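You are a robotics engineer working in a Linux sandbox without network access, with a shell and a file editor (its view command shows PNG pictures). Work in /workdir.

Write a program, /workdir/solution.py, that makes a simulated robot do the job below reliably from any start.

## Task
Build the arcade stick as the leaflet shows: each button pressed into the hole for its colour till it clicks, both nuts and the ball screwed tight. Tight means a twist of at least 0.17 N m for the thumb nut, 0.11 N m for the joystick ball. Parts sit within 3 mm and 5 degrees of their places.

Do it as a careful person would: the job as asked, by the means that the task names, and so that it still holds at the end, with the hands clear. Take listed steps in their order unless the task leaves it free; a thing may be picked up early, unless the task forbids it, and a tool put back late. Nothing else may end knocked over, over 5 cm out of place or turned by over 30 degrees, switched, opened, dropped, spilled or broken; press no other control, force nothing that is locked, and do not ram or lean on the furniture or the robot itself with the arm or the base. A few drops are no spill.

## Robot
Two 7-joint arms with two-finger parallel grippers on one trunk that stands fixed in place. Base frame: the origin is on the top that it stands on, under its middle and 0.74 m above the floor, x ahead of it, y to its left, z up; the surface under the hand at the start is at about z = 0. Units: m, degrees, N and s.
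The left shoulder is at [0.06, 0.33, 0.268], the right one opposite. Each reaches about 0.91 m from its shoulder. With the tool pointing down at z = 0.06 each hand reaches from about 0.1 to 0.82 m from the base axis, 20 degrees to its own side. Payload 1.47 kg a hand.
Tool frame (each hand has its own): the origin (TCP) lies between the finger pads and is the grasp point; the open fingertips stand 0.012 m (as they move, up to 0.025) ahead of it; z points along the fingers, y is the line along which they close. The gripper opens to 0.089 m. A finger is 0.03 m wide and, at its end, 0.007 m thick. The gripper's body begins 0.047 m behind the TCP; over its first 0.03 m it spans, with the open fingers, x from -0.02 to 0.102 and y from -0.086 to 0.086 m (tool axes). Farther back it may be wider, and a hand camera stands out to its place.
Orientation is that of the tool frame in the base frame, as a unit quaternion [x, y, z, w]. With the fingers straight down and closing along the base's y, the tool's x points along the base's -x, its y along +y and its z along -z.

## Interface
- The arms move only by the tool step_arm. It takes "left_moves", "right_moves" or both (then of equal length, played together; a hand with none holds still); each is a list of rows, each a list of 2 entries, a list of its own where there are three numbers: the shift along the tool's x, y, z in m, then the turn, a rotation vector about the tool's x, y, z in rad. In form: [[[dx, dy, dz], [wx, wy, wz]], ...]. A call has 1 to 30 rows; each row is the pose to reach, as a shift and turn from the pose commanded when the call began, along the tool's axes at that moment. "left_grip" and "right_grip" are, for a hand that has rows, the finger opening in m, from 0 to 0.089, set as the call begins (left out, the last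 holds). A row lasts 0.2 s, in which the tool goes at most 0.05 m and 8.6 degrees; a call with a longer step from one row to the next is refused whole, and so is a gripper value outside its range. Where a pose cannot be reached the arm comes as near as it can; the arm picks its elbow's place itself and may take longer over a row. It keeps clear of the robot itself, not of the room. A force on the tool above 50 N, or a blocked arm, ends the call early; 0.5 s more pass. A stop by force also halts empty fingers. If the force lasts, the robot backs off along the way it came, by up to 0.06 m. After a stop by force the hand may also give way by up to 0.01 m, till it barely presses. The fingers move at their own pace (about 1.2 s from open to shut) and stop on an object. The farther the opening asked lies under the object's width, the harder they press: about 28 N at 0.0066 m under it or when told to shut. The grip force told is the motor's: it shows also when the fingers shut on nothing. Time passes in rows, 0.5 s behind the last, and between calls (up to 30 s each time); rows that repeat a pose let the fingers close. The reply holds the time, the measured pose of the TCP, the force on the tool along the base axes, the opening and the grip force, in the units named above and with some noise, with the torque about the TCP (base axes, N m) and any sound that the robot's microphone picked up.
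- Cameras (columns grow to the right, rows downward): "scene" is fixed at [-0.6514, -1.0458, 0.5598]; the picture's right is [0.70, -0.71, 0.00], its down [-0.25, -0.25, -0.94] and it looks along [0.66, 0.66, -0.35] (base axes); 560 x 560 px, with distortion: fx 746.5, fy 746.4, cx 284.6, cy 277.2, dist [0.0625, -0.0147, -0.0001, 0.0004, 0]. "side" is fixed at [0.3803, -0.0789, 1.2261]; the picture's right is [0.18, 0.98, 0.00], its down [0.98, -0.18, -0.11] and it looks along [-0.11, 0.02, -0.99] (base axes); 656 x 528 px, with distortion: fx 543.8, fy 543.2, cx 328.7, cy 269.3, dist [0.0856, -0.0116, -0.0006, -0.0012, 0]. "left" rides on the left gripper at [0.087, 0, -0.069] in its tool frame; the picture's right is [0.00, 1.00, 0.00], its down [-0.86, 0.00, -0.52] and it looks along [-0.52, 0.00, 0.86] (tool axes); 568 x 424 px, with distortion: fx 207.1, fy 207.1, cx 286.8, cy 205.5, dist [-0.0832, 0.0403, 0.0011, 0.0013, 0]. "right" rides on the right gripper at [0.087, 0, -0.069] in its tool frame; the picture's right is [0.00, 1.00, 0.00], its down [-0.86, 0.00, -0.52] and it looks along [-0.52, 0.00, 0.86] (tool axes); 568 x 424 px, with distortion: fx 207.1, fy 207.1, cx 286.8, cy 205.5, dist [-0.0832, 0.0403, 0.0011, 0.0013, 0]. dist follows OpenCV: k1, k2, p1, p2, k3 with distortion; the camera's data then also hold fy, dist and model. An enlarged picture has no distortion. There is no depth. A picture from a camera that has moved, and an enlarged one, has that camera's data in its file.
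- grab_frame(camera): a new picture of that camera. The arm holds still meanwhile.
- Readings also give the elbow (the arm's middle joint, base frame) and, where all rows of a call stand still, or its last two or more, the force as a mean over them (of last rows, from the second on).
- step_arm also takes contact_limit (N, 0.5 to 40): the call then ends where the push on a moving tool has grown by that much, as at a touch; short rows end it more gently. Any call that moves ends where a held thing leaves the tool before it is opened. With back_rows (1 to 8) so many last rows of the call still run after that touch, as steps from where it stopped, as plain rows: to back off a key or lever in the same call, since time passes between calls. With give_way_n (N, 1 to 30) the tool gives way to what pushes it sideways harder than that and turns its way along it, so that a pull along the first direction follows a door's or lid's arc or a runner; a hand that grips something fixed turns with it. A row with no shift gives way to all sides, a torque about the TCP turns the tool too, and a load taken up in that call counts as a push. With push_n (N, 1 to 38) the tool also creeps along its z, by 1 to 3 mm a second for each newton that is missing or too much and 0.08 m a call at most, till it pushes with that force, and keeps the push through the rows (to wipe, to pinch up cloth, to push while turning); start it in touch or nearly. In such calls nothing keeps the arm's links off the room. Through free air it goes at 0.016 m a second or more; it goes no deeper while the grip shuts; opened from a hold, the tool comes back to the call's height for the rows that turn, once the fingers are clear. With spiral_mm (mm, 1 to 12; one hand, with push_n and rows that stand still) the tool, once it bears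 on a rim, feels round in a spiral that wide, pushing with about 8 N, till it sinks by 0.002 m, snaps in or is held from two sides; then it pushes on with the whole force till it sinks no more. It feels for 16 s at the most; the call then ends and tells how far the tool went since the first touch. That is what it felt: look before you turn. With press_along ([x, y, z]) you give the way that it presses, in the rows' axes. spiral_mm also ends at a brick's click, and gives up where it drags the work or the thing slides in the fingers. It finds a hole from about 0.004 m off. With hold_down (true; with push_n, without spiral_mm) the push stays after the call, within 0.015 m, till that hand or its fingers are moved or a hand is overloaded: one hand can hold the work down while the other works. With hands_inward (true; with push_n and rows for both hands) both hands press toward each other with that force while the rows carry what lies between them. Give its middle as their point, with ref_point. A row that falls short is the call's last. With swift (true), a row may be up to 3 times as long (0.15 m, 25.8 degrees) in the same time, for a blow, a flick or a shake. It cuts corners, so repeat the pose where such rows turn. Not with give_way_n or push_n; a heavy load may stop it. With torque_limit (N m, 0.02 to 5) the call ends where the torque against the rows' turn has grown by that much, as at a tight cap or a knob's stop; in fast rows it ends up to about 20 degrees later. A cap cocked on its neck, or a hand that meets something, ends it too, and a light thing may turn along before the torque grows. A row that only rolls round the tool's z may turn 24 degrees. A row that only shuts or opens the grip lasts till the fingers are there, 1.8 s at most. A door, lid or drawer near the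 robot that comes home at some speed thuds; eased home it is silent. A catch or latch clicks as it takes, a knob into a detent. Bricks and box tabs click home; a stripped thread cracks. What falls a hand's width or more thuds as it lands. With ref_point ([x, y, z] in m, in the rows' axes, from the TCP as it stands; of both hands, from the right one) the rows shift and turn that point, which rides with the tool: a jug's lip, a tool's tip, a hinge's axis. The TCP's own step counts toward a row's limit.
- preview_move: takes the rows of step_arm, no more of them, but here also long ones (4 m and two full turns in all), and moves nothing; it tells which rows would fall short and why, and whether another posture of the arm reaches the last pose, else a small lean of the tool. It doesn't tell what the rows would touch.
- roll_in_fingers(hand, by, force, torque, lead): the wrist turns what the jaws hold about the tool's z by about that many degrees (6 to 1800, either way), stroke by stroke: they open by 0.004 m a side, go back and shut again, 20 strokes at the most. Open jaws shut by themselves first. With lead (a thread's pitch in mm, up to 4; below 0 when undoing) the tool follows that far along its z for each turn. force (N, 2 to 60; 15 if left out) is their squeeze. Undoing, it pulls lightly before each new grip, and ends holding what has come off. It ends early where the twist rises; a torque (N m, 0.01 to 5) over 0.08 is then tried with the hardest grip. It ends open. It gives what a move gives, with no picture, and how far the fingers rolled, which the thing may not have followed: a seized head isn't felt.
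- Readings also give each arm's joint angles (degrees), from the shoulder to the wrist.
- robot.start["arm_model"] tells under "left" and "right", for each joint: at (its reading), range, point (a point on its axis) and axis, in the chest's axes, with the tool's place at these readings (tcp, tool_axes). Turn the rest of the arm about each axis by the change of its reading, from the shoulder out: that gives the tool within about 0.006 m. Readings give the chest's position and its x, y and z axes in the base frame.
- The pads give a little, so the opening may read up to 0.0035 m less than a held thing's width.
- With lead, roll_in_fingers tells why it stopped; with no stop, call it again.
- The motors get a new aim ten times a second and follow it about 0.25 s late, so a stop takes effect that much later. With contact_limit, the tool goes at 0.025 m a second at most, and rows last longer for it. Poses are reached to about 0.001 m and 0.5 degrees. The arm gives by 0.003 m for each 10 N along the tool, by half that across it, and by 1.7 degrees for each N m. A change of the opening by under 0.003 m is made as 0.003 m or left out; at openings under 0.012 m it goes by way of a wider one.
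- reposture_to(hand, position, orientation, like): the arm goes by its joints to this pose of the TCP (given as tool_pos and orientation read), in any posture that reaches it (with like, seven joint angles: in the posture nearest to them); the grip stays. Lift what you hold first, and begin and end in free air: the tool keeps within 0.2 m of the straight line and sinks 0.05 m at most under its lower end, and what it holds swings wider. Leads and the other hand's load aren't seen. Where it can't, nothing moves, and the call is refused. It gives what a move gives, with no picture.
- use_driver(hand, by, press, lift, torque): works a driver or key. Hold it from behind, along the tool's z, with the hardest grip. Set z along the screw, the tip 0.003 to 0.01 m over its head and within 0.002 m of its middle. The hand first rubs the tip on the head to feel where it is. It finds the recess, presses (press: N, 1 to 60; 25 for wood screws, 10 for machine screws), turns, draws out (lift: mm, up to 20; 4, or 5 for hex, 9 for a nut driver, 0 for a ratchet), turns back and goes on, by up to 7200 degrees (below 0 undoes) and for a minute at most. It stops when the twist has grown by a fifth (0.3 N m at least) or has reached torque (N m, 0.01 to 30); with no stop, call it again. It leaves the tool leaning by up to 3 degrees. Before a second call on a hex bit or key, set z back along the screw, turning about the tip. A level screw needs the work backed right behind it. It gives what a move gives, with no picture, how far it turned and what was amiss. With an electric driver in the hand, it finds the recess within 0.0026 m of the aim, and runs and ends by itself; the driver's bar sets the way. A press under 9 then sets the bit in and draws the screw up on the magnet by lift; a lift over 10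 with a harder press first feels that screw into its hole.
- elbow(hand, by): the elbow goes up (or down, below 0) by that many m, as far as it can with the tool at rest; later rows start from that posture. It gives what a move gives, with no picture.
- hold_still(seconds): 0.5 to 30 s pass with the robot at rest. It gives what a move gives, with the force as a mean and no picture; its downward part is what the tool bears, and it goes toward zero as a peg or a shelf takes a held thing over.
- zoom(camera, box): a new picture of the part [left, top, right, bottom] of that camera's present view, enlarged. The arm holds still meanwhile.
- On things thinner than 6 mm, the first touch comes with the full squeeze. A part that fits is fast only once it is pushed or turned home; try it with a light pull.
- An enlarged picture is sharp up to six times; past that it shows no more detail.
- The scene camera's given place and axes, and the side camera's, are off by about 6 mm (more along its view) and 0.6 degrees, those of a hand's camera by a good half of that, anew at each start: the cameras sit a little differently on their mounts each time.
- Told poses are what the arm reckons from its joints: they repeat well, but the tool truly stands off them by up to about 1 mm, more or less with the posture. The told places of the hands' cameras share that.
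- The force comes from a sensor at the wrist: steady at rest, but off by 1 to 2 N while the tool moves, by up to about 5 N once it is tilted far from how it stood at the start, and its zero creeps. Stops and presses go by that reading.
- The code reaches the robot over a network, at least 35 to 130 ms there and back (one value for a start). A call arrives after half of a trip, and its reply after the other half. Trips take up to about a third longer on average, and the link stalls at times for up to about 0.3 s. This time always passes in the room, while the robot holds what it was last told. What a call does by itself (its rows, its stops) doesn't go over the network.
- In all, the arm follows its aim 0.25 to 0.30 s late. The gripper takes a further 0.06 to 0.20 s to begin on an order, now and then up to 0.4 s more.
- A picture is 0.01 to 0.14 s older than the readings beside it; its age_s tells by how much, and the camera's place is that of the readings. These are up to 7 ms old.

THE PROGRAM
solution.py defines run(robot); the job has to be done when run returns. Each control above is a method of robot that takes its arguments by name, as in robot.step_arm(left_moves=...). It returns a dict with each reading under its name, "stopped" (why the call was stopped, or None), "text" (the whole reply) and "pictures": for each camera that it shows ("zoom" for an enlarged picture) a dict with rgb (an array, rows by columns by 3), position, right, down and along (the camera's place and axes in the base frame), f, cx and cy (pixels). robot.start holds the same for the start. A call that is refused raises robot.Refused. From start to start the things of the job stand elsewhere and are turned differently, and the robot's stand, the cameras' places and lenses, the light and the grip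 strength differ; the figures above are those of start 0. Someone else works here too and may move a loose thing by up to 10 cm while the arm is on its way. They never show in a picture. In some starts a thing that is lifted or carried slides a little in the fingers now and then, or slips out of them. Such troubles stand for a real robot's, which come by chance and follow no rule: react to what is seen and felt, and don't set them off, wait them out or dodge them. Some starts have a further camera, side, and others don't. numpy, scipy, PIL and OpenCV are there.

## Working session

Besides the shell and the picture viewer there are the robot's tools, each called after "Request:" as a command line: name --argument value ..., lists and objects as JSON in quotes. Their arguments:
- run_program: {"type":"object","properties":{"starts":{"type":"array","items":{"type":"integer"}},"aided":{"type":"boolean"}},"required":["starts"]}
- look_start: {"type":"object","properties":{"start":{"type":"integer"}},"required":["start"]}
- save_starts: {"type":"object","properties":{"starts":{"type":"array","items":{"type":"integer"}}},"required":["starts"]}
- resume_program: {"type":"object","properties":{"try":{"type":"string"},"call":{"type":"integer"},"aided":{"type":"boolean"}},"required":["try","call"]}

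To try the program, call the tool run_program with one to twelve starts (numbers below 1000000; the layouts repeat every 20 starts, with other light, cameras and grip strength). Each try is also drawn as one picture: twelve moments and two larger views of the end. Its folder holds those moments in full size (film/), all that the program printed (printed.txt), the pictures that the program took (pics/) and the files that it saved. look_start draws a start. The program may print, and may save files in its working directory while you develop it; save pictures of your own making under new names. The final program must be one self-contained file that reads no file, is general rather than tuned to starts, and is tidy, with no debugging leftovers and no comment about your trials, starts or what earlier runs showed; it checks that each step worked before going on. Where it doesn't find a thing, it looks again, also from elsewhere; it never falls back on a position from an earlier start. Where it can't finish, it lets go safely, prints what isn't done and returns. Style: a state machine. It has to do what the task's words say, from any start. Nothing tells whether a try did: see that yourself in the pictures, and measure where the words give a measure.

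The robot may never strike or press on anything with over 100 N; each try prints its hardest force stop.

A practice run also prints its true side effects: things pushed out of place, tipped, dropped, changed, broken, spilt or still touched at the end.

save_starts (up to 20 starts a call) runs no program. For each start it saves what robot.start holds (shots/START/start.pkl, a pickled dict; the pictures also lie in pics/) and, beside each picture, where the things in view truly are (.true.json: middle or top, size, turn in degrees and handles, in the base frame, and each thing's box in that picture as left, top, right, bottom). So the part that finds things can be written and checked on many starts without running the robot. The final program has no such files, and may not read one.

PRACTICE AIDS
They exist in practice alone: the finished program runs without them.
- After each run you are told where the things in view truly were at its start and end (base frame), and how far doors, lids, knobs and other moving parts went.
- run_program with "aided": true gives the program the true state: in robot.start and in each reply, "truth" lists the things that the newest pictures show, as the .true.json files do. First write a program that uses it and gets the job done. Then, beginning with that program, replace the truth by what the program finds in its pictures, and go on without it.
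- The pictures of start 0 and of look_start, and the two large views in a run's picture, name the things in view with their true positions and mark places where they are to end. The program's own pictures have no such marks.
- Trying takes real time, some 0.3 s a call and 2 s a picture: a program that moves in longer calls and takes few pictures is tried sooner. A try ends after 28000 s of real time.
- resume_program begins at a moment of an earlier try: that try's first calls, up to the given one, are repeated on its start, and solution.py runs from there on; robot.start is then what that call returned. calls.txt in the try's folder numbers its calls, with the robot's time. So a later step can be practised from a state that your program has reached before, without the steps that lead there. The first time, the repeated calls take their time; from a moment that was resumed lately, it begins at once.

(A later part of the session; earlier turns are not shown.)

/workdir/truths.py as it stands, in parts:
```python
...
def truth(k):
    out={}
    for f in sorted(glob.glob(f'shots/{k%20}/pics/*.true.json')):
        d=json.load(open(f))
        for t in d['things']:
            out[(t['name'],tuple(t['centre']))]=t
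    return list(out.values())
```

```bash
cd /workdir && cat src/s3_arm.py src/s4_see.py
```

```text
# ---------------------------------------------------------------- kinematics

TOOL_DOWN = np.diag([-1.0, 1.0, -1.0])


def tool_at(p, yaw, lean=0.0):
    """The tool pointing down with its camera looking toward yaw; lean tips the wrist that way, camera on top."""
    return Pose(p, about_z(yaw) @ rotation([0, np.radians(lean), 0]) @ TOOL_DOWN)


def tool_yaw(tool):
    return heading(tool.R[:, 1]) - 90


class Chain:
    """The kinematics of one arm. Angles are in degrees."""

    def __init__(self, model, chest):
        self.zero = np.array(model["at"], float)
        self.limits = np.array(model["range"], float)
        self.points = chest(model["point"])
        self.axes = unit(np.array(model["axis"], float)) @ chest.R.T
        self.tool = chest @ Pose(model["tcp"], Rotation.from_matrix(np.array(model["tool_axes"]).T).as_matrix())
        self.shoulder = self.points[1]

    def forward(self, q):
        """The tool's pose, and a point on each joint's axis and the axis."""
        R, p = np.eye(3), np.zeros(3)
        points, axes = np.empty((7, 3)), np.empty((7, 3))
        for i, angle in enumerate(np.radians(q - self.zero)):
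            points[i], axes[i] = R @ self.points[i] + p, R @ self.axes[i]
            R = R @ rotation(self.axes[i] * angle)
            p = points[i] - R @ self.points[i]
        return Pose(p, R) @ self.tool, points, axes

    def follow(self, target, q, free=np.ones(7), rounds=30):
        """The posture next to q that reaches target by the free joints, or None."""
        q = np.array(q, float)
        for _ in range(rounds):
            tool, points, axes = self.forward(q)
            error = np.concatenate([target.p - tool.p, 0.3 * cv2.Rodrigues(target.R @ tool.R.T)[0][:, 0]])
            size = np.linalg.norm(error)
            if size < 0.8 * MM:
                return q
            jacobian = np.vstack([np.cross(axes, tool.p - points).T, 0.3 * axes.T]) * free
            step = jacobian.T @ np.linalg.solve(jacobian @ jacobian.T + 1e-4 * np.eye(6), error * min(1, 0.1 / size))
            q += np.degrees(step)
        return None

    def margin(self, q):
        return float(np.minimum(q - self.limits[:, 0], self.limits[:, 1] - q).min())

    def upright(self, target, swing=0.0):
        """The posture with the elbow up, or swung by that angle of the third joint, that reaches target."""
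        wrist = target.p - 0.2 * target.R[:, 2] - self.shoulder
        q = np.array([heading(wrist) * self.axes[0, 2], 0, swing, 120, 0, 60, 0.0])
        q[0] += (wrap(heading(wrist) - heading(self.forward(q)[1][5] - self.shoulder))) * self.axes[0, 2]
        tool, _, axes = self.forward(q)
        q[6] = wrap(tool_yaw(target) - tool_yaw(tool)) * np.sign(axes[6, 2])
        q = self.follow(target, q, np.array([1, 1, 0, 1, 1, 1, 1]))
        return None if q is None else np.concatenate([q[:6], [wrap(q[6])]])


def between(a, b, share):
    return Pose(a.p + (b.p - a.p) * share, a.R @ rotation(rotation_vector(a.R.T @ b.R) * share))


def difference(a, b):
    """The distance and the angle between two poses."""
    return np.linalg.norm(a.p - b.p), np.degrees(np.linalg.norm(rotation_vector(a.R.T @ b.R)))


# ---------------------------------------------------------------- one arm and its camera

class Trouble(Exception):
    """Something did not go as meant; the step has to be taken up again."""


ROW_SECONDS = 0.2


class Arm:
    """Moves one arm and keeps track of the pose that it was last told, its aim."""

    def __init__(self, robot, name):
        self.robot, self.name, self.reply = robot, name, robot.start
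        chest = Pose(robot.start["chest position"], np.array(robot.start["chest axes"]).T)
        self.chain = Chain(robot.start["arm_model"][name], chest)
        self.base = self.chain.shoulder * [1, 1, 0]
        self.aim = self.tool
        self.mount = np.zeros(6)
        self.gains = np.ones(3)
        self.lens = View(robot.start["pictures"][name], OPEN)

    def reading(self, key):
        return np.array(self.reply[f"{self.name}_{key}"], float)

    @property
    def tool(self):
        return Pose(self.reading("tool_pos"), Rotation.from_quat(self.reading("orientation")).as_matrix())

    @property
    def width(self):
        return float(self.reading("width"))

    def call(self, control, **arguments):
        try:
            reply = getattr(self.robot, control)(**arguments)
        except self.robot.Refused as refusal:
            raise Trouble(f"{control} was refused: {refusal}")
        if f"{self.name}_tool_pos" in reply:
            self.reply = reply
        return reply

    def rows(self, poses):
        steps = [self.aim.inverse() @ pose for pose in poses]
        return {f"{self.name}_moves": [[step.p.tolist(), rotation_vector(step.R).tolist()] for step in steps]}

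    def play(self, poses, grip=None, **options):
        """One call of rows; tells whether the tool went all the way."""
        if grip is not None:
            options[f"{self.name}_grip"] = float(np.clip(grip, 0, OPEN))
        reply = self.call("step_arm", **self.rows(poses), **options)
        distance, angle = difference(self.tool, poses[-1])
        arrived = not reply["stopped"] and "push_n" not in options and distance < 4 * MM and angle < 3
        self.aim = poses[-1] if arrived else self.tool
        return arrived

    def line(self, target, speed=0.15, **options):
        """Goes straight toward target; tells whether it got there."""
        start = self.aim
        distance, angle = difference(start, target)
        count = max(1, int(np.ceil(max(distance / (speed * ROW_SECONDS), angle / 8))))
        poses = [between(start, target, (k + 1) / count) for k in range(count)] + [target]
        return all(self.play(poses[k:k + 21], **options) for k in range(0, len(poses), 21))

    def move(self, target, speed=0.15, **options):
        if not self.line(target, speed, **options):
            raise Trouble(f"the {self.name} hand was stopped short: {self.reply['stopped'] or 'out of reach'}")

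    def grip(self, opening):
        self.play([self.aim] * 3, opening)

    def reposture(self, target, posture):
        reply = self.call("reposture_to", hand=self.name, position=target.p.tolist(),
                          orientation=Rotation.from_matrix(target.R).as_quat().tolist(), like=posture.tolist())
        distance, angle = difference(self.tool, target)
        if reply["stopped"] or distance > 4 * MM or angle > 3:
            self.aim = self.tool
            raise Trouble(f"the {self.name} arm did not get to its place: {reply['stopped']}")
        self.aim = target

    def polar(self, azimuth, radius, z, turn=0.0, lean=0.0):
        """A pose round the arm's own base; with no turn the camera is outboard."""
        return tool_at(self.base + about_z(azimuth)[:, 0] * radius + UP * z, azimuth + 180 + turn, lean)

    def look(self):
        return View(self.call("grab_frame", camera=self.name)["pictures"][self.name], self.width, self.mount, self.gains)

    def zoom(self, points, margin):
        """An enlarged picture that takes in these points and a margin round them."""
        local = (self.tool @ CAMERA_IN_TOOL).nudged(self.mount).inverse()(np.reshape(points, (-1, 3)))
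        pixels, size = self.lens.pixels(local), self.lens.size
        spare = (margin * self.lens.focal[0] / np.maximum(local[:, 2], 0.02))[:, None]
        low, high = (pixels - spare).min(axis=0), (pixels + spare).max(axis=0)
        extent = size * np.clip(((high - low) / size).max(), 1 / 6, 0.95)
        corner = np.clip((low + high - extent) / 2, 0, size - extent)
        reply = self.call("zoom", camera=self.name, box=[int(v) for v in (*corner, *(corner + extent))])
        return View(reply["pictures"]["zoom"], self.width, self.mount, self.gains)


# ---------------------------------------------------------------- finding things in pictures

class Grid:
    """Square cells on the table; rows run along y and columns along x."""

    def __init__(self, low, high, step):
        self.low, self.step = np.array(low[:2], float), step
        self.xy = np.stack(np.meshgrid(*(np.arange(a, b, step) for a, b in zip(low[:2], high[:2]))), axis=-1)

    def points(self, z=0.0):
        return np.dstack([self.xy, np.full(self.xy.shape[:2], z)])

    def place(self, column, row):
        return self.low + np.array([column, row]) * self.step

    def picture(self, view, z):
        """What the view shows of the level plane at height z, and which cells it sees."""
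        points = self.points(z)
        return view.colours(view.project(points)), view.sees(points)

    def read(self, image, points):
        cell = np.round((points[..., :2] - self.low) / self.step).astype(int)
        return image[np.clip(cell[..., 1], 0, len(image) - 1), np.clip(cell[..., 0], 0, image.shape[1] - 1)]


def disc(radius):
    return cv2.getStructuringElement(cv2.MORPH_ELLIPSE, (2 * int(radius) + 1,) * 2)


def find_case(view, near=None):
    """The empty case, by the black rails and pocket on its floor."""
    centre, reach = (view.pose.p, 0.42) if near is None else (near.p, 0.17)
    grid = Grid(centre - reach, centre + reach, 2 * MM)
    rgb, seen = grid.picture(view, 11 * MM)
    lines = cv2.morphologyEx(np.log(rgb.mean(axis=-1) + 8), cv2.MORPH_BLACKHAT, disc(4))
    lines = cv2.GaussianBlur(np.minimum(lines, 0.6) * seen, (0, 0), 1.2)
    cells = Grid((-0.124, -0.124), (0.125, 0.125), grid.step).points()
    best = (-1.0, None)
    for yaw in np.arange(0, 360, 3) if near is None else near.yaw + np.arange(-3, 4, 1.5):
        local = cells @ about_z(yaw)
        black = POCKET.covers(local) & ~POCKET_INSIDE.covers(local) | RAILS[0].covers(local) | RAILS[1].covers(local)
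        floor = np.float32(CASE_INSIDE.covers(local, -14 * MM))
        pattern = cv2.GaussianBlur(np.float32(black), (0, 0), 1.2)
        pattern = (pattern - np.average(pattern, weights=floor)) * floor
        energy = cv2.matchTemplate(lines ** 2, floor, cv2.TM_CCORR) + 5
        score = cv2.matchTemplate(lines, pattern / np.linalg.norm(pattern), cv2.TM_CCORR) / np.sqrt(energy)
        _, top, _, cell = cv2.minMaxLoc(score)
        if top > best[0]:
            best = (top, flat(*grid.place(*cell) - cells[0, 0, :2], 0, yaw))
    fit = fit_model(case_model, best[1], [view], freedom((6, 6, 10), (0, 0, 4)))
    return fit.pose if fit.support > 0.75 and fit.count > 150 else None


def measure_mount(views, near):
    """The camera's offset on its mount and the case's pose, from views of the case from all sides."""
    seen = [(view, find_case(view, near)) for view in views]
    seen = [(view, pose) for view, pose in seen if pose is not None]
    if len(seen) < 4:
        raise Trouble("the case is not seen from enough sides")
    equations = np.concatenate([np.hstack([-view.told.R, np.eye(3)[:, :2]]) for view, _ in seen])
    x = np.linalg.lstsq(equations, np.concatenate([pose.p for _, pose in seen]), rcond=None)[0]
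    fit = fit_model(case_model, flat(*x[3:], 0, seen[0][1].yaw), [view for view, _ in seen],
                    freedom((5, 5, 0), (0, 0, 3)), 2.5 * MM, mount=np.concatenate([x[:3], np.zeros(3)]))
    if fit.support < 0.7:
        raise Trouble("the views of the case don't agree")
    return fit.mount, fit.pose


def table_gains(view, case):
    """The gains that give the table round the case its standard colour."""
    grid = Grid(case.p - [0.15, 0.35, 0], case.p + [0.2, 0.35, 0], 5 * MM)
    rgb, seen = grid.picture(view, 0.0)
    r, g, b = rgb[seen].T
    return TABLE_RGB / np.median(rgb[seen][(r > g) & (g > b) & (b < 0.75 * r) & (r > 60)], axis=0)


def patches(view, hue, z, radius=0.45):
    """The outlines, as rectangles (pose, length, width), of what has this hue in the plane at height z."""
    grid = Grid(view.pose.p - radius, view.pose.p + radius, 2 * MM)
    rgb, seen = grid.picture(view, z)
    mask = cv2.morphologyEx(np.uint8(hue_masks(rgb)[hue] & seen), cv2.MORPH_OPEN, disc(2))
    found = []
    for outline in cv2.findContours(mask, cv2.RETR_EXTERNAL, cv2.CHAIN_APPROX_SIMPLE)[0]:
        centre, (a, b), angle = cv2.minAreaRect(outline)
        found.append((flat(*grid.place(*centre), z, angle + 90 * (b > a)), max(a, b) * grid.step, min(a, b) * grid.step))
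    return found


def best_fit(model, guesses, views, sigma, reach):
    return max((fit_model(model, guess, views, sigma, reach) for guess in guesses), key=lambda fit: fit.count,
               default=Fit(Pose(), 0.0, 0))


def either_way(pose):
    return [pose, pose @ flat(0, 0, 0, 180)]


def find_panel(view):
    guesses = [guess for pose, length, width in patches(view, "navy", 28 * MM)
               if 0.25 < length < 0.31 and 0.14 < width < 0.18 for guess in either_way(pose)]
    return best_fit(panel_model, guesses, [view], freedom((8, 8, 5), (0, 0, 5)), 8 * MM)


def find_board(view):
    guesses = [guess for pose, length, width in patches(view, "green", 8 * MM)
               if 0.125 < length < 0.165 and 0.06 < width < 0.09 for guess in either_way(pose)]
    return best_fit(board_model, guesses, [view], freedom((8, 8, 8), (8, 8, 5)), 8 * MM)
```

```bash
cd /workdir && cat build.py dev.py off.py exp_full1.py exp.py mont.py truths.py
```

```text
"""build.py [exp|dev|final] [run_dir call]: concatenates the sources into solution.py"""
import sys,glob,pickle,base64,zlib,os
mode=sys.argv[1]
parts=sorted(glob.glob('src/s[1-6]*.py' if mode=='exp' else 'src/s*.py'))+(['exp.py'] if mode=='exp' else [])+([] if mode=='final' else ['dev.py'])
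s=''.join(open(f).read() for f in parts)
if len(sys.argv)>2:
    d=sys.argv[2]; st={'call':int(sys.argv[3])}
    first=[f for f in sorted(glob.glob('runs/*_start'+d.rstrip('/').split('_start')[1]+'/start.pkl'))][0]
    start=pickle.load(open(first,'rb')); start['pictures']={h:start['pictures'][h] for h in('left','right')}
    for p in start['pictures'].values(): p['rgb']=p['rgb']*0
    st['start']=start
    for f in glob.glob(d+'/state*.pkl'):
        pass
    f=f'{d}/state{int(sys.argv[3]):04d}.pkl'
    if os.path.exists(f): st['state']=open(f,'rb').read()
    s=s.replace('STATE = None','STATE = pickle.loads(zlib.decompress(base64.b64decode(%r)))'%base64.b64encode(zlib.compress(pickle.dumps(st))))
open('solution.py','w').write(s); compile(s,'solution.py','exec'); print(len(s.split('\n')),'lines')


# ---- development wrapper (not part of the final program)
import pickle, base64, zlib, traceback
STATE = None
class Logged:
    def __init__(s, robot):
        s._r = robot; s.Refused = robot.Refused; s.start = dict(robot.start); s.n = 0; s.f = open('log.txt', 'w'); s.t = s.start.get('t', 0)
        if STATE:
            first = STATE['start']; s.n = STATE['call']
            s.start = {**first, **{k: v for k, v in s.start.items() if k != 'pictures'}, 'pictures': first['pictures']}
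        global LOG; LOG = s
    def note(s, *a):
        print(*a, file=s.f); s.f.flush()
    def __getattr__(s, name):
        def call(**k):
            s.n += 1
            h = k.get('hand') or k.get('camera') or ('left' if 'left_moves' in k else 'right')
            opts = {a: (round(b, 4) if isinstance(b, float) else b) for a, b in k.items() if a not in ('hand', 'camera', 'left_moves', 'right_moves', 'position', 'orientation', 'like', 'box')}
            try: r = getattr(s._r, name)(**k)
            except s.Refused as e:
                s.note(f'#{s.n} {name} {h} REFUSED {e}'); raise
            s.t = r.get('t', s.t)
            if name in ('grab_frame', 'zoom'):
                p = dict(r['pictures']['zoom' if name == 'zoom' else h]); del p['rgb']; p['hand'] = h; p['width'] = s.last[h+'_width']
                s.note(f'#{s.n} {s.t:.0f}s {name} {h}')
                PICS[s.n] = p
                cv2.imwrite(f'p{s.n:04d}.png', r['pictures']['zoom' if name == 'zoom' else h]['rgb'][..., ::-1])
                return r
            extra = [l for l in r['text'].split('\n') if not l.startswith(('left_', 'right_', 'chest', 't:', 'left joints', 'right joints'))]
            if h+'_tool_pos' in r:
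                s.last = r
                f = lambda v, d: ','.join(f'{x:.{d}f}' for x in v)
                s.note(f"#{s.n} {s.t:.0f}s {name[:4]} {h[0]} {opts or ''} p {f(np.array(r[h+'_tool_pos'])*1e3, 1)} q {f(r[h+'_joint angles'], 0)} F {f(r[h+'_ft_force'], 1)} Tz {r[h+'_torque'][2]:.2f} w {r[h+'_width']*1e3:.1f}/{r[h+'_finger_force']:.0f}", r['stopped'] or '', *extra)
            else: s.note(f'#{s.n} {name} {h}', *extra)
            return r
        return call
PICS = {}
def note(*a): LOG.note('>>', *a)
def mm(p): return np.round(np.asarray(p)*1e3, 2)
def show(T): return f'{mm(T.p)} yaw {T.yaw:.2f} tilt {T.tilt:.2f}'
_run = run
def run(robot):
    r = Logged(robot); r.last = r.start
    if not STATE: pickle.dump({k: v for k, v in robot.start.items() if k != 'truth'}, open('start.pkl', 'wb'))
    try: _run(r)
    except Exception: print(traceback.format_exc()[-900:]); r.note(traceback.format_exc())
    finally: pickle.dump(PICS, open('pics.pkl', 'wb'))
import json,glob,os,pickle
for f in sorted(glob.glob('src/s[1-6]*.py')): exec(compile(open(f).read(),f,'exec'))
from mont import mont
from truths import truth
def pic(f):
    p=json.load(open(f[:-4]+'.json')); p['rgb']=cv2.imread(f)[...,::-1].copy(); return p
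SURV={int(d.split('start')[1]):d for d in sorted(glob.glob('runs/009_*')+glob.glob('runs/010_*'))}
def survey(k): return [(os.path.basename(f)[4:-4],pic(f)) for f in sorted(glob.glob(SURV[k]+'/pics/*.png')) if not os.path.basename(f).startswith('000')]
def bgr(rgb): return np.clip(rgb,0,255).astype(np.uint8)[...,::-1].copy()
CASES={k:Pose(*v) for k,v in pickle.load(open('my/cases.pkl','rb')).items()}
def sviews(k):
    S=survey(k); G={}
    for h,i in(('left',0),('right',7)): G[h]=table_gains(View(S[i][1],OPEN),CASES[k])
    return [View(p,OPEN,np.zeros(6),G[h]) for h,p in S]
def tr(k,name): return [t for t in truth(k) if name in t['name']]
def draw(view,pose,groups,reach=1e-3,blockers=(),s=2):
    im=cv2.resize(bgr(view.rgb),None,fx=s,fy=s,interpolation=cv2.INTER_CUBIC)
    m=match_edges(view,pose,groups,reach,blockers)
    for p,q,f in zip(view.project(pose(m.points)),m.pixels,m.found):
        cv2.circle(im,tuple(np.int32(((p+.5)*s-.5)*16)),20,(0,255,255),-1,cv2.LINE_AA,4)
        if f: cv2.circle(im,tuple(np.int32(((q+.5)*s-.5)*16)),14,(255,0,255),-1,cv2.LINE_AA,4)
    return im
C20={k:Pose(*v) for k,v in pickle.load(open('my/cases20.pkl','rb')).items()}
_s=pickle.load(open('shots/5/start.pkl','rb')); _chest=Pose(_s['chest position'],np.array(_s['chest axes']).T)
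ch={h:Chain(_s['arm_model'][h],_chest) for h in('left','right')}

def go(a, T, like=None):
    a.reposture(T, a.chain.upright(T) if like is None else like)
def travel(a, T, z=.17):
    if a.aim.p[2] < z-.002: a.move(a.aim.raised(z-a.aim.p[2]))
    H = T.raised(max(0, z-T.p[2])); go(a, H)
    if H.p[2] > T.p[2]+1e-4: a.move(T)
def corners(T, solid):
    return T(np.concatenate([solid.ring(z).points for z in (solid.z0, solid.z1)]))
def pgrip(A, B, lean=45, depth=8*MM):
    A, B = np.array([*A, 0])*MM, np.array([*B, 0])*MM; d = gap(A, B)
    return tool_at((A+B)/2-UP*depth, heading(B-A)+90, lean) @ Pose([.015, 0, -fingertips(d-.03)]), d
def bestyaw(a, poses_of, yaws):
    def m(y):
        qs = [a.chain.upright(T) for T in poses_of(y)]
        return max(999 if q is None else abs(q[6]) for q in qs)
    return min(yaws, key=m)
def run(robot):
    L, R = Arm(robot, 'left'), Arm(robot, 'right')
    for a in (R, L):
        a.move(Pose(a.polar(heading(a.aim.p-a.base), min(0.38, gap(a.aim.p, a.base)), 0.33).p, a.aim.R))
    park = {L: L.polar(-5, .38, .33), R: R.polar(-65, .38, .33)}
    go(R, park[R]); go(L, L.polar(-65, .36, .33, 0, 22)); case = find_case(L.look())
    for a in (L, R):
        d = case.p-a.base; r = np.clip(gap(case.p, a.base), .27, .56); vs = []
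        for turn, z in ((0, .24), (120, .24), (60, .15), (-60, .15), (-120, .24)):
            go(a, a.polar(heading(d), r, z, turn)); vs.append(a.look())
        a.mount, case = measure_mount(vs, case); a.gains = table_gains(vs[0], case)
        note(a.name, 'mount', mm(a.mount[:3]), np.degrees(a.mount[3:]).round(2), show(case), a.gains)
        go(a, park[a])
    # board
    a = L; travel(a, tool_at([.448, .173, .16], 90)); v = a.look(); f = find_board(v); note('board', show(f.pose), f.support)
    z = a.zoom(corners(f.pose, CARD), 8*MM); f = best_fit(board_model, either_way(f.pose), [z], freedom((5, 5, 5), (5, 5, 3)), 3*MM); note('board', show(f.pose), f.support)
    B = f.pose; goal = case @ flat(.04, 0, RAIL_Z*MM)
    g = lambda y: tool_at(UP*(4*MM+fingertips(.016)), y)
    y = bestyaw(a, lambda y: [B @ g(y), goal @ g(y)], (0, 180)); G = g(y)
    a.grip(.034); travel(a, (B @ G).nudged([0, 0, -.05, 0, 0, 0])); v = a.look(); z = a.zoom(corners(B, CARD), 8*MM)
    f = fit_model(board_model, B, [z], freedom((5, 5, 5), (5, 5, 3)), 3*MM); note('board', show(f.pose), f.support); B = f.pose
    a.move(B @ G, contact_limit=8); a.grip(0); a.move(a.aim.raised(.05))
    travel(a, (goal @ G).raised(.05)); v = a.look()
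    f = fit_model(board_model, a.tool @ G.inverse(), [v], freedom((3, 3, 3), (3, 3, 3)), 3*MM); G2 = f.pose.inverse() @ a.tool
    note('held', show(G2 @ G.inverse()), f.support)
    c = fit_model(case_model, case, [v], freedom((3, 3, 3), (0, 0, 1)), 2*MM, [(f.pose, [CARD, BLOCK])]); note('case', show(c.pose), c.support, c.count)
    goal = c.pose @ flat(.04, 0, RAIL_Z*MM)
    a.move((goal @ G2).raised(.016)); a.look(); a.line((goal @ G2).raised(-.004), contact_limit=5); note('seat', mm((a.tool @ G2.inverse()).p-goal.p))
    a.grip(.03); a.move(a.aim.raised(.08)); a.look(); travel(a, park[a])
    # joystick
    a = R; J = flat(.407, .025, 0, 130); goal = case @ flat(-.085, -.008, FLOOR_Z*MM)
    g = lambda y: tool_at(UP*(20*MM+fingertips(.054)), y)
    y = bestyaw(a, lambda y: [J @ g(y)], (0, 90, 180, 270)); G = g(y)
    a.grip(.075); travel(a, (J @ G).raised(.11)); a.look(); z = a.zoom(corners(J, BODY), 25*MM)
    f = fit_model(joystick_model, J, [z], freedom((5, 5, 5), (0, 0, 5))); note('joy', show(f.pose), f.support); J = f.pose
    a.move((J @ G).raised(.05)); a.look(); a.zoom(corners(J, BODY), 25*MM)
    a.move(J @ G, contact_limit=8); a.grip(0); a.move(a.aim.raised(.05))
    y2 = bestyaw(a, lambda y: [goal @ g(y)], (0, 180)); goal = goal @ flat(0, 0, 0, y2-y)
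    travel(a, (goal @ G).raised(.05)); v = a.look(); H = a.tool @ G.inverse(); z = a.zoom(corners(H, BODY), 15*MM)
    f = fit_model(joystick_model, H, [z], freedom((3, 3, 3), (2, 2, 2)), 3*MM); G2 = f.pose.inverse() @ a.tool; note('held', show(G2 @ G.inverse()), f.support)
    c = fit_model(case_model, case, [v], freedom((3, 3, 3), (0, 0, 1)), 2*MM, [(H, [BODY]), (case @ flat(.04, 0, RAIL_Z*MM), [CARD, BLOCK])]); note('case', show(c.pose), c.support, c.count)
    goal = c.pose @ flat(-.085, -.008, FLOOR_Z*MM, y2-y)
    a.move((goal @ G2).raised(.014)); a.look(); a.zoom(corners(goal, BODY), 15*MM); a.line((goal @ G2).raised(-.004), contact_limit=6); note('seat', mm((a.tool @ G2.inverse()).p-goal.p))
    a.grip(.066); a.move(a.aim.raised(.1)); a.look()
    # panel
    P = flat(.226, .211, .028, -100); G, d = pgrip((-15, 5), (61, -20)); goal = case.raised(PANEL_Z*MM)
    note([None if q is None else q.round() for q in (a.chain.upright(P @ G), a.chain.upright(goal @ G))])
    a.grip(d-.007); travel(a, (goal @ G).raised(.07), .2); v = a.look()
    c = fit_model(case_model, case, [v], freedom((3, 3, 3), (0, 0, 1)), 2*MM, [(case @ flat(-.085, -.008, .008), [BODY]), (case @ flat(.04, 0, RAIL_Z*MM), [CARD, BLOCK])]); note('case', show(c.pose), c.support, c.count)
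    goal = c.pose.raised(PANEL_Z*MM)
    travel(a, (P @ G).raised(.06), .2); v = a.look()
    f = fit_model(panel_model, P, [v], freedom((5, 5, 5), (0, 0, 3))); note('panel', show(f.pose), f.support); P = f.pose
    a.move((P @ G).raised(.015)); a.move(P @ G, contact_limit=6); a.grip(0); a.grip(0); a.move(a.aim.raised(.08), .06)
    def held():
        v = a.look(); f = fit_model(panel_model, a.tool @ G.inverse(), [v], freedom((4, 4, 4), (4, 4, 3))); G2 = f.pose.inverse() @ a.tool
        note('held', show(G @ G2.inverse()), f.support); return G2
    G2 = held(); a.move((goal @ G2).raised(.058), .1); G2 = held(); a.move((goal @ G2).raised(.016), .05); G2 = held(); a.move((goal @ G2).raised(.014), .05)
    a.line((goal @ G2).raised(-.004), contact_limit=5); note('seat', mm((a.tool @ G2.inverse()).p-goal.p)); held()
    a.grip(d-.012); a.move(a.aim.raised(.09)); a.look()
    pickle.dump((L.mount, R.mount, L.gains, R.gains, case.p, case.R), open('cal.pkl', 'wb'))

def go(a, T, like=None):
    a.reposture(T, a.chain.upright(T) if like is None else like)
def travel(a, T, z=.17):
    if a.aim.p[2] < z-.002: a.move(a.aim.raised(z-a.aim.p[2]))
    H = T.raised(max(0, z-T.p[2])); go(a, H)
    if H.p[2] > T.p[2]+1e-4: a.move(T)
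def corners(T, solid):
    return T(np.concatenate([solid.ring(z).points for z in (solid.z0, solid.z1)]))
def pgrip(A, B, lean=45, depth=8*MM):
    A, B = np.array([*A, 0])*MM, np.array([*B, 0])*MM; d = gap(A, B)
    return tool_at((A+B)/2-UP*depth, heading(B-A)+90, lean) @ Pose([.015, 0, -fingertips(d-.03)]), d
def bestyaw(a, poses_of, yaws):
    def m(y):
        qs = [a.chain.upright(T) for T in poses_of(y)]
        return max(999 if q is None else abs(q[6]) for q in qs)
    return min(yaws, key=m)

def pg(A, B, lean, depth, side=0):
    A, B = np.array([*A, 0])*MM, np.array([*B, 0])*MM; d = gap(A, B); l = np.radians(lean)
    T = tool_at((A+B)/2-UP*depth*MM, heading(B-A)+90, lean)
    mid = depth*MM*(1/np.tan(l)-np.tan(l))/2
    return T.shifted(about_z(heading(B-A)+90)[:, 0]*(mid+side*MM)) @ Pose([.015, 0, -fingertips(d-.03)]), d
def run(robot):
    a = Arm(robot, 'right'); a.mount = np.r_[np.array([1.72, -.5, .35])*MM, np.radians([.17, .14, -.18])]; a.gains = np.array([1.31, 1.38, 1.47])
    P = flat(.2286, .2104, .028, -100.4)
    def trial(A, B, lean, depth, side=0, sq=None):
        nonlocal P
        G, d = pg(A, B, lean, depth, side)
        a.line((P @ G).raised(.035), grip=d-.009)
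        f = fit_model(panel_model, P, [a.look()], freedom((5, 5, 3), (0, 0, 3)), 8*MM); P = f.pose
        a.line((P @ G).raised(.008)); ok = a.line(P @ G, contact_limit=6); a.grip(0); w0 = a.width; fz = a.reading('ft_force')[2]; up = (a.tool.p-(P @ G).p)[2]
        T = a.aim; held = a.line(T.raised(.012), .04); w1 = a.width
        if held:
            held = a.play([T.shifted([x, y, z]) for x, y, z in ((0, 0, .03), (.02, 0, .03), (-.02, 0, .03), (0, .02, .03), (0, -.02, .03), (0, 0, .05), (0, 0, .012), (0, 0, .012))])
        res = 'LOST'
        if held:
            f = fit_model(panel_model, a.tool @ G.inverse(), [a.look()], freedom((4, 4, 4), (4, 4, 3))); E = G @ a.tool.inverse() @ f.pose
            res = f'{mm(E.p).round(1)} tilt {E.tilt:.1f} yaw {E.yaw:.1f} w {a.width*1e3:.1f}'
            a.line(T.raised(.0005), contact_limit=3)
        print(A, B, lean, depth, side, 'ok' if ok else 'BUMP', f'z {P.p[2]*1e3:.1f} w {w0*1e3:.1f} {w1*1e3:.1f} Fz {fz:.1f} up {up*1e3:.1f}', res)
        a.grip(d-.012); a.line(a.aim.raised(.03))
    for depth in (8, 4, 5, 6, 7, 8, 9, 10, 11, 12): trial((-15, 5), (61, -20), 45, depth)
    for lean, depth in ((35, 5), (35, 8), (25, 5), (25, 7), (55, 5), (55, 8)): trial((-15, 5), (61, -20), lean, depth)
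    for depth in (4, 6, 8, 10): trial((-15, 5), (23, -20), 45, depth)
import cv2, sys, numpy as np
def mont(files, out, cols, scale=1.0, labels=None):
    ims=[cv2.imread(f) if isinstance(f,str) else f for f in files]
    h=max(i.shape[0] for i in ims); w=max(i.shape[1] for i in ims)
    rows=(len(ims)+cols-1)//cols
    M=np.zeros((rows*h,cols*w,3),np.uint8)
    for k,i in enumerate(ims):
        i=i.copy()
        if labels: cv2.putText(i,str(labels[k]),(5,22),0,0.7,(0,255,255),2)
        M[k//cols*h:k//cols*h+i.shape[0],k%cols*w:k%cols*w+i.shape[1]]=i
    if scale!=1: M=cv2.resize(M,None,fx=scale,fy=scale,interpolation=cv2.INTER_AREA if scale<1 else cv2.INTER_CUBIC)
    cv2.imwrite(out,M)
if __name__=='__main__':
    out=sys.argv[1]; cols=int(sys.argv[2]); sc=float(sys.argv[3]); fs=sys.argv[4:]
    import os
    mont(fs,out,cols,sc,[os.path.basename(f)[:-4] for f in fs])
import json,glob,numpy as np
def truth(k):
    out={}
    for f in sorted(glob.glob(f'shots/{k%20}/pics/*.true.json')):
        d=json.load(open(f))
        for t in d['things']:
            out[(t['name'],tuple(t['centre']))]=t
    return list(out.values())
```

View /workdir/my/leaf.png

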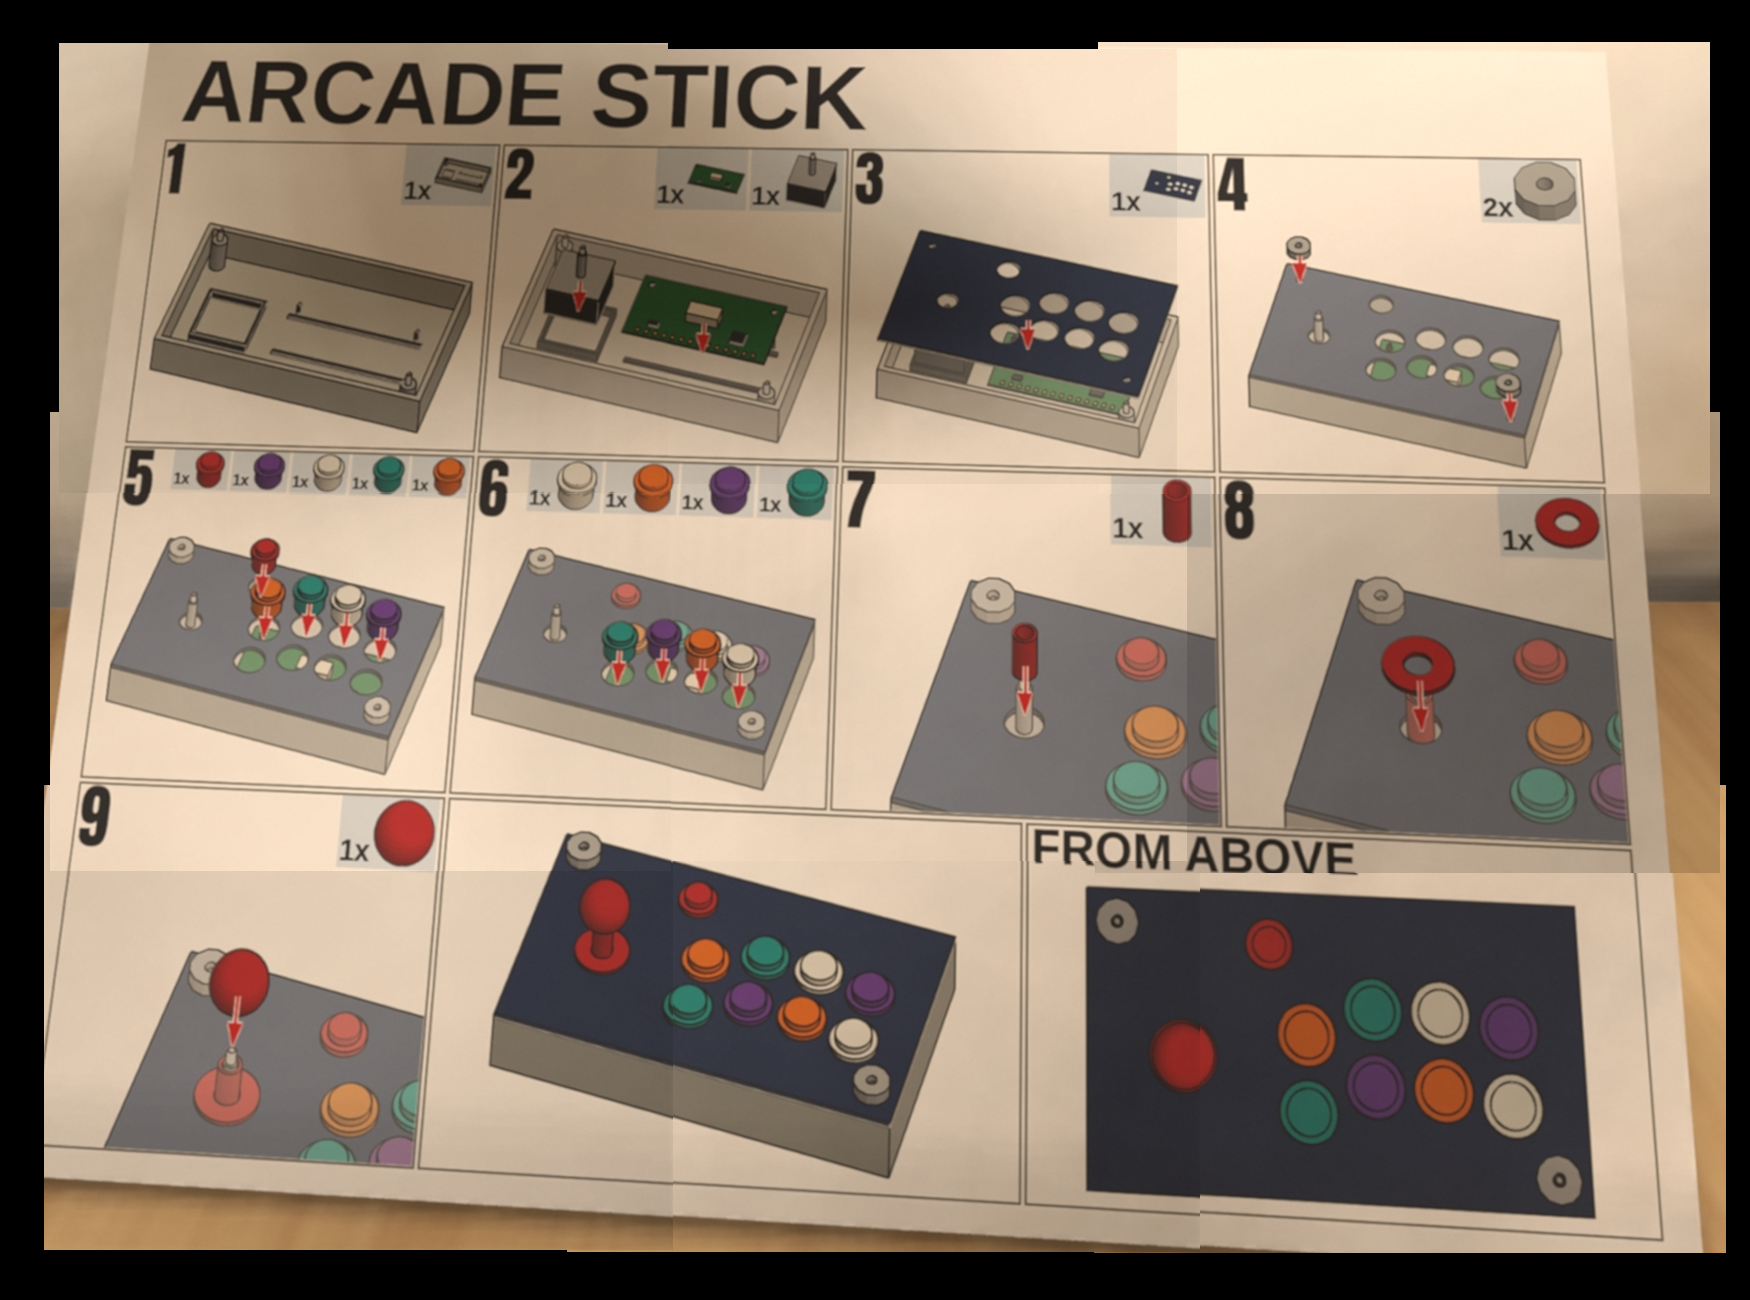

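```bash
cd /workdir && ls runs && ls runs/011_start25 && cat runs/011_start25/log.txt | cut -c1-220 | sed -n '55,130p'; python3 -c "
from truths import truth
for t in truth(25): print(t['name'],t['centre'],t['size'],t.get('turn'), {k:v for k,v in t.items() if k not in('name','centre','size','turn','box')})"
```

```text
002_start0
003_start0
004_start0
005_start0
006_start0
007_start1
008_start1
009_start24
009_start29
010_start21
010_start23
010_start25
010_start26
010_start31
010_start35
010_start37
010_start38
011_start25
012_start25
calls.txt
film
film.png
log.txt
p0005.png
p0007.png
p0009.png
p0011.png
p0013.png
p0015.png
p0018.png
p0020.png
p0022.png
p0024.png
p0026.png
p0030.png
p0031.png
p0036.png
p0037.png
p0044.png
p0046.png
p0050.png
p0056.png
p0057.png
p0059.png
p0060.png
p0067.png
p0068.png
p0070.png
p0071.png
p0075.png
p0080.png
p0084.png
pics
pics.pkl
printed.txt
solution.py
start.pkl
>> seat [ 0.15 -0.45  1.51]
#48 75s step l {'left_grip': 0.03} p 249.5,-139.0,39.8 q 67,23,1,120,-0,37,158 F 0.2,-0.3,0.1 Tz 0.00 w 29.9/0 
#49 76s step l  p 250.2,-138.8,120.4 q 67,14,1,118,-0,48,158 F 0.1,0.0,-0.2 Tz 0.00 w 29.9/0 
#50 76s grab_frame left
#51 77s step l  p 249.4,-139.2,170.0 q 67,10,1,114,-0,56,158 F 0.1,0.0,0.0 Tz 0.00 w 29.9/0 
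#52 81s repo l  p 438.8,297.2,330.1 q 5,-19,-0,119,-0,80,0 F 0.0,-0.2,-0.2 Tz 0.00 w 29.9/0 
#53 83s step r {'right_grip': 0.075} p 220.5,-674.2,330.3 q -66,-19,0,119,0,80,-0 F -0.3,0.4,-0.3 Tz 0.00 w 74.8/0 
#54 86s repo r  p 406.8,25.1,169.8 q 46,8,-1,117,0,55,6 F 0.2,0.1,-0.2 Tz -0.01 w 74.8/0 
#55 87s step r  p 406.6,24.8,152.3 q 46,10,-0,118,0,52,6 F 0.3,-0.2,-0.3 Tz -0.01 w 74.8/0 
#56 87s grab_frame right
#57 87s zoom right
>> joy [408.2   22.31  -1.18] yaw 129.74 tilt 0.00 0.9264705882352942
#58 88s step r  p 407.5,22.3,90.5 q 46,16,-0,122,-0,43,6 F -0.1,0.2,-0.1 Tz 0.00 w 74.8/0 
#59 88s grab_frame right
#60 88s zoom right
#61 92s step r {'contact_limit': 8} p 408.1,22.6,40.7 q 45,22,0,123,-0,36,6 F -0.1,-0.2,-0.1 Tz -0.01 w 74.8/0 
#62 94s step r {'right_grip': 0.0} p 408.0,22.5,40.7 q 45,22,0,123,-0,35,6 F 0.3,-0.2,0.0 Tz -0.01 w 53.9/28 
#63 95s step r  p 408.0,22.2,91.0 q 45,16,0,122,-0,43,6 F 0.3,0.5,-1.4 Tz -0.01 w 53.9/28 
#64 96s step r  p 407.6,22.4,169.8 q 44,8,1,117,-0,55,6 F -0.1,0.0,-1.5 Tz -0.01 w 53.9/27 
#65 98s repo r  p 242.0,-15.2,170.3 q 59,-16,1,143,0,53,-30 F 0.0,-0.1,-1.5 Tz 0.00 w 53.9/27 
#66 99s step r  p 242.2,-15.2,99.5 q 59,-8,1,149,0,39,-30 F 0.0,-0.1,-1.2 Tz 0.00 w 53.9/28 
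#67 99s grab_frame right
#68 99s zoom right
>> held [ 0.55 -1.48 -1.24] yaw -0.69 tilt 2.70 0.7333333333333333
>> case [ 250.07 -100.59    0.34] yaw -90.27 tilt 0.00 0.8571428571428571 84
#69 101s step r  p 242.8,-15.9,62.6 q 58,-2,1,152,5,29,-34 F -0.1,0.0,-1.4 Tz 0.00 w 53.9/28 
#70 101s grab_frame right
#71 101s zoom right
#72 102s step r {'contact_limit': 6} p 243.4,-16.1,57.9 q 58,-2,1,152,5,28,-34 F -0.2,0.0,-1.6 Tz 0.00 w 53.9/28 stopped in row 1 (right hand): the force on the tool changed by as much as was asked; the commanded pose no
>> seat [ 0.65 -0.13  8.87]
#73 104s step r {'right_grip': 0.066} p 243.4,-16.1,57.8 q 58,-2,1,152,5,28,-34 F 0.0,0.1,-0.1 Tz 0.00 w 66.4/0 
#74 105s step r  p 243.1,-15.5,158.0 q 57,-16,1,146,4,48,-33 F 0.0,0.2,-0.2 Tz -0.01 w 66.4/0 
#75 105s grab_frame right
>> [array([  58.,   34.,    0.,  108.,   56.,   58., -134.]), array([  25.,    7.,    0.,  143.,   32.,   69., -158.])]
#76 107s step r {'right_grip': 0.073} p 243.0,-15.4,157.9 q 57,-16,1,146,4,48,-33 F 0.0,0.2,-0.2 Tz -0.01 w 72.5/0 
#77 108s step r  p 242.7,-15.9,199.6 q 57,-20,2,142,3,56,-32 F 0.3,0.0,-0.3 Tz -0.01 w 72.5/0 
#78 111s repo r  p 247.5,-125.1,199.7 q 24,-9,-1,137,28,90,-148 F -0.2,-0.4,-0.1 Tz -0.05 w 72.5/0 
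#79 112s step r  p 247.1,-124.9,138.6 q 24,-3,-0,141,29,80,-153 F 0.0,-0.5,-0.3 Tz -0.05 w 72.5/0 
#80 112s grab_frame right
>> case [ 2.5057e+02 -1.0071e+02 -1.9000e-01] yaw -90.27 tilt 0.00 0.9487179487179487 111
#81 114s step r  p 246.8,-124.3,200.1 q 24,-10,-0,137,28,90,-148 F 0.0,-0.1,-0.8 Tz -0.04 w 72.5/0 
#82 116s repo r  p 219.4,187.8,199.8 q 54,18,3,106,48,70,-118 F 0.0,-0.5,-0.2 Tz -0.05 w 72.5/0 
#83 117s step r  p 219.1,187.1,106.3 q 53,27,5,109,51,61,-127 F 0.2,-0.1,-0.5 Tz 0.00 w 72.5/0 
#84 117s grab_frame right
>> panel [228.56 210.39  28.28] yaw -100.39 tilt 0.00 0.9541666666666667
#85 118s step r  p 222.4,186.6,62.0 q 54,32,4,109,53,58,-132 F 0.1,-0.2,-0.1 Tz -0.02 w 72.5/0 
#86 120s step r {'contact_limit': 6} p 221.5,186.8,47.2 q 54,34,4,109,54,56,-133 F 0.1,-0.4,-0.5 Tz -0.05 w 72.5/0 
#87 122s step r {'right_grip': 0.0} p 220.9,187.1,48.7 q 54,34,5,109,54,56,-133 F -1.8,-0.1,3.5 Tz -0.13 w 50.8/27 
#88 123s step r {'right_grip': 0.0} p 220.9,187.0,48.8 q 54,34,5,109,54,56,-133 F -1.6,0.8,2.5 Tz -0.10 w 50.8/26 
#89 124s step r  p 221.7,185.8,83.4 q 53,29,5,110,52,58,-130 F 0.0,-0.6,-0.6 Tz -0.07 w 16.8/1 stopped in row 4 (right hand): the held thing left the tool; the commanded pose is now the measured one stopped in row 4 (rig
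Traceback (most recent call last):
  File "solution.py", line 929, in run
    try: _run(r)
         ~~~~^^^
  File "solution.py", line 876, in run
    a.move((P @ G).raised(.015)); a.move(P @ G, contact_limit=6); a.grip(0); a.grip(0); a.move(a.aim.raised(.08), .06)
                                                                                        ~~~~~~^^^^^^^^^^^^^^^^^^^^^^^^
  File "solution.py", line 667, in move
    raise Trouble(f"the {self.name} hand was stopped short: {self.reply['stopped'] or 'out of reach'}")
<run_path>.Trouble: the right hand was stopped short: stopped in row 4 (right hand): the held thing left the tool; the commanded pose is now the measured one

circuit board [0.448, 0.173, 0.018] [0.144, 0.076, 0.014] None {'yaw': 166.0, 'tilt': 11, 'foot_top_z': [0.003, 0.034]}
joystick unit [0.407, 0.025, 0.039] [0.054, 0.054, 0.078] None {'yaw': 130.0, 'tilt': 0, 'foot_top_z': [0.0, 0.078]}
button panel [0.226, 0.211, 0.026] [0.28, 0.16, 0.004] None {'yaw': -100.0, 'tilt': 0, 'foot_top_z': [0.024, 0.028]}
shaft sleeve [0.502, -0.367, 0.015] [0.014, 0.014, 0.03] None {'yaw': -168.0, 'tilt': 0, 'foot_top_z': [0.0, 0.03]}
dust washer [0.404, -0.475, 0.019] [0.038, 0.038, 0.002] None {'yaw': -90.0, 'tilt': 0, 'foot_top_z': [0.018, 0.021]}
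thumb nut [0.156, -0.484, 0.007] [0.025, 0.025, 0.013] None {'yaw': 28.0, 'tilt': 0, 'foot_top_z': [0.0, 0.013]}
thumb nut [0.484, -0.001, 0.007] [0.025, 0.025, 0.013] None {'yaw': -60.0, 'tilt': 0, 'foot_top_z': [0.0, 0.013]}
orange arcade button [0.445, -0.131, 0.015] [0.033, 0.033, 0.031] None {'yaw': 175.0, 'tilt': 0, 'foot_top_z': [0.0, 0.031]}
teal arcade button [0.375, -0.195, 0.015] [0.033, 0.033, 0.031] None {'yaw': -122.0, 'tilt': 0, 'foot_top_z': [0.0, 0.031]}
white arcade button [0.274, -0.311, 0.015] [0.033, 0.033, 0.031] None {'yaw': 132.0, 'tilt': 0, 'foot_top_z': [0.0, 0.031]}
purple arcade button [0.234, -0.59, 0.015] [0.033, 0.033, 0.031] None {'yaw': 36.0, 'tilt': 0, 'foot_top_z': [0.0, 0.031]}
teal arcade button [0.13, -0.239, 0.015] [0.033, 0.033, 0.031] None {'yaw': 89.0, 'tilt': 0, 'foot_top_z': [0.0, 0.031]}
purple arcade button [0.469, -0.296, 0.015] [0.033, 0.033, 0.031] None {'yaw': 174.0, 'tilt': 0, 'foot_top_z': [0.0, 0.031]}
orange arcade button [0.19, -0.375, 0.015] [0.033, 0.033, 0.031] None {'yaw': 162.0, 'tilt': 0, 'foot_top_z': [0.0, 0.031]}
white arcade button [-0.009, -0.427, 0.015] [0.033, 0.033, 0.031] None {'yaw': 128.0, 'tilt': 0, 'foot_top_z': [0.0, 0.031]}
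start button [0.4, -0.071, 0.015] [0.027, 0.027, 0.031] None {'yaw': 77.0, 'tilt': 0, 'foot_top_z': [0.0, 0.031]}
```

```bash
cd /workdir && d=runs/011_start25; python3 mont.py my/a.png 3 1 $d/p0057.png $d/p0060.png $d/p0067.png $d/p0068.png $d/p0071.png $d/p0075.png
```

```text
(no output)
```

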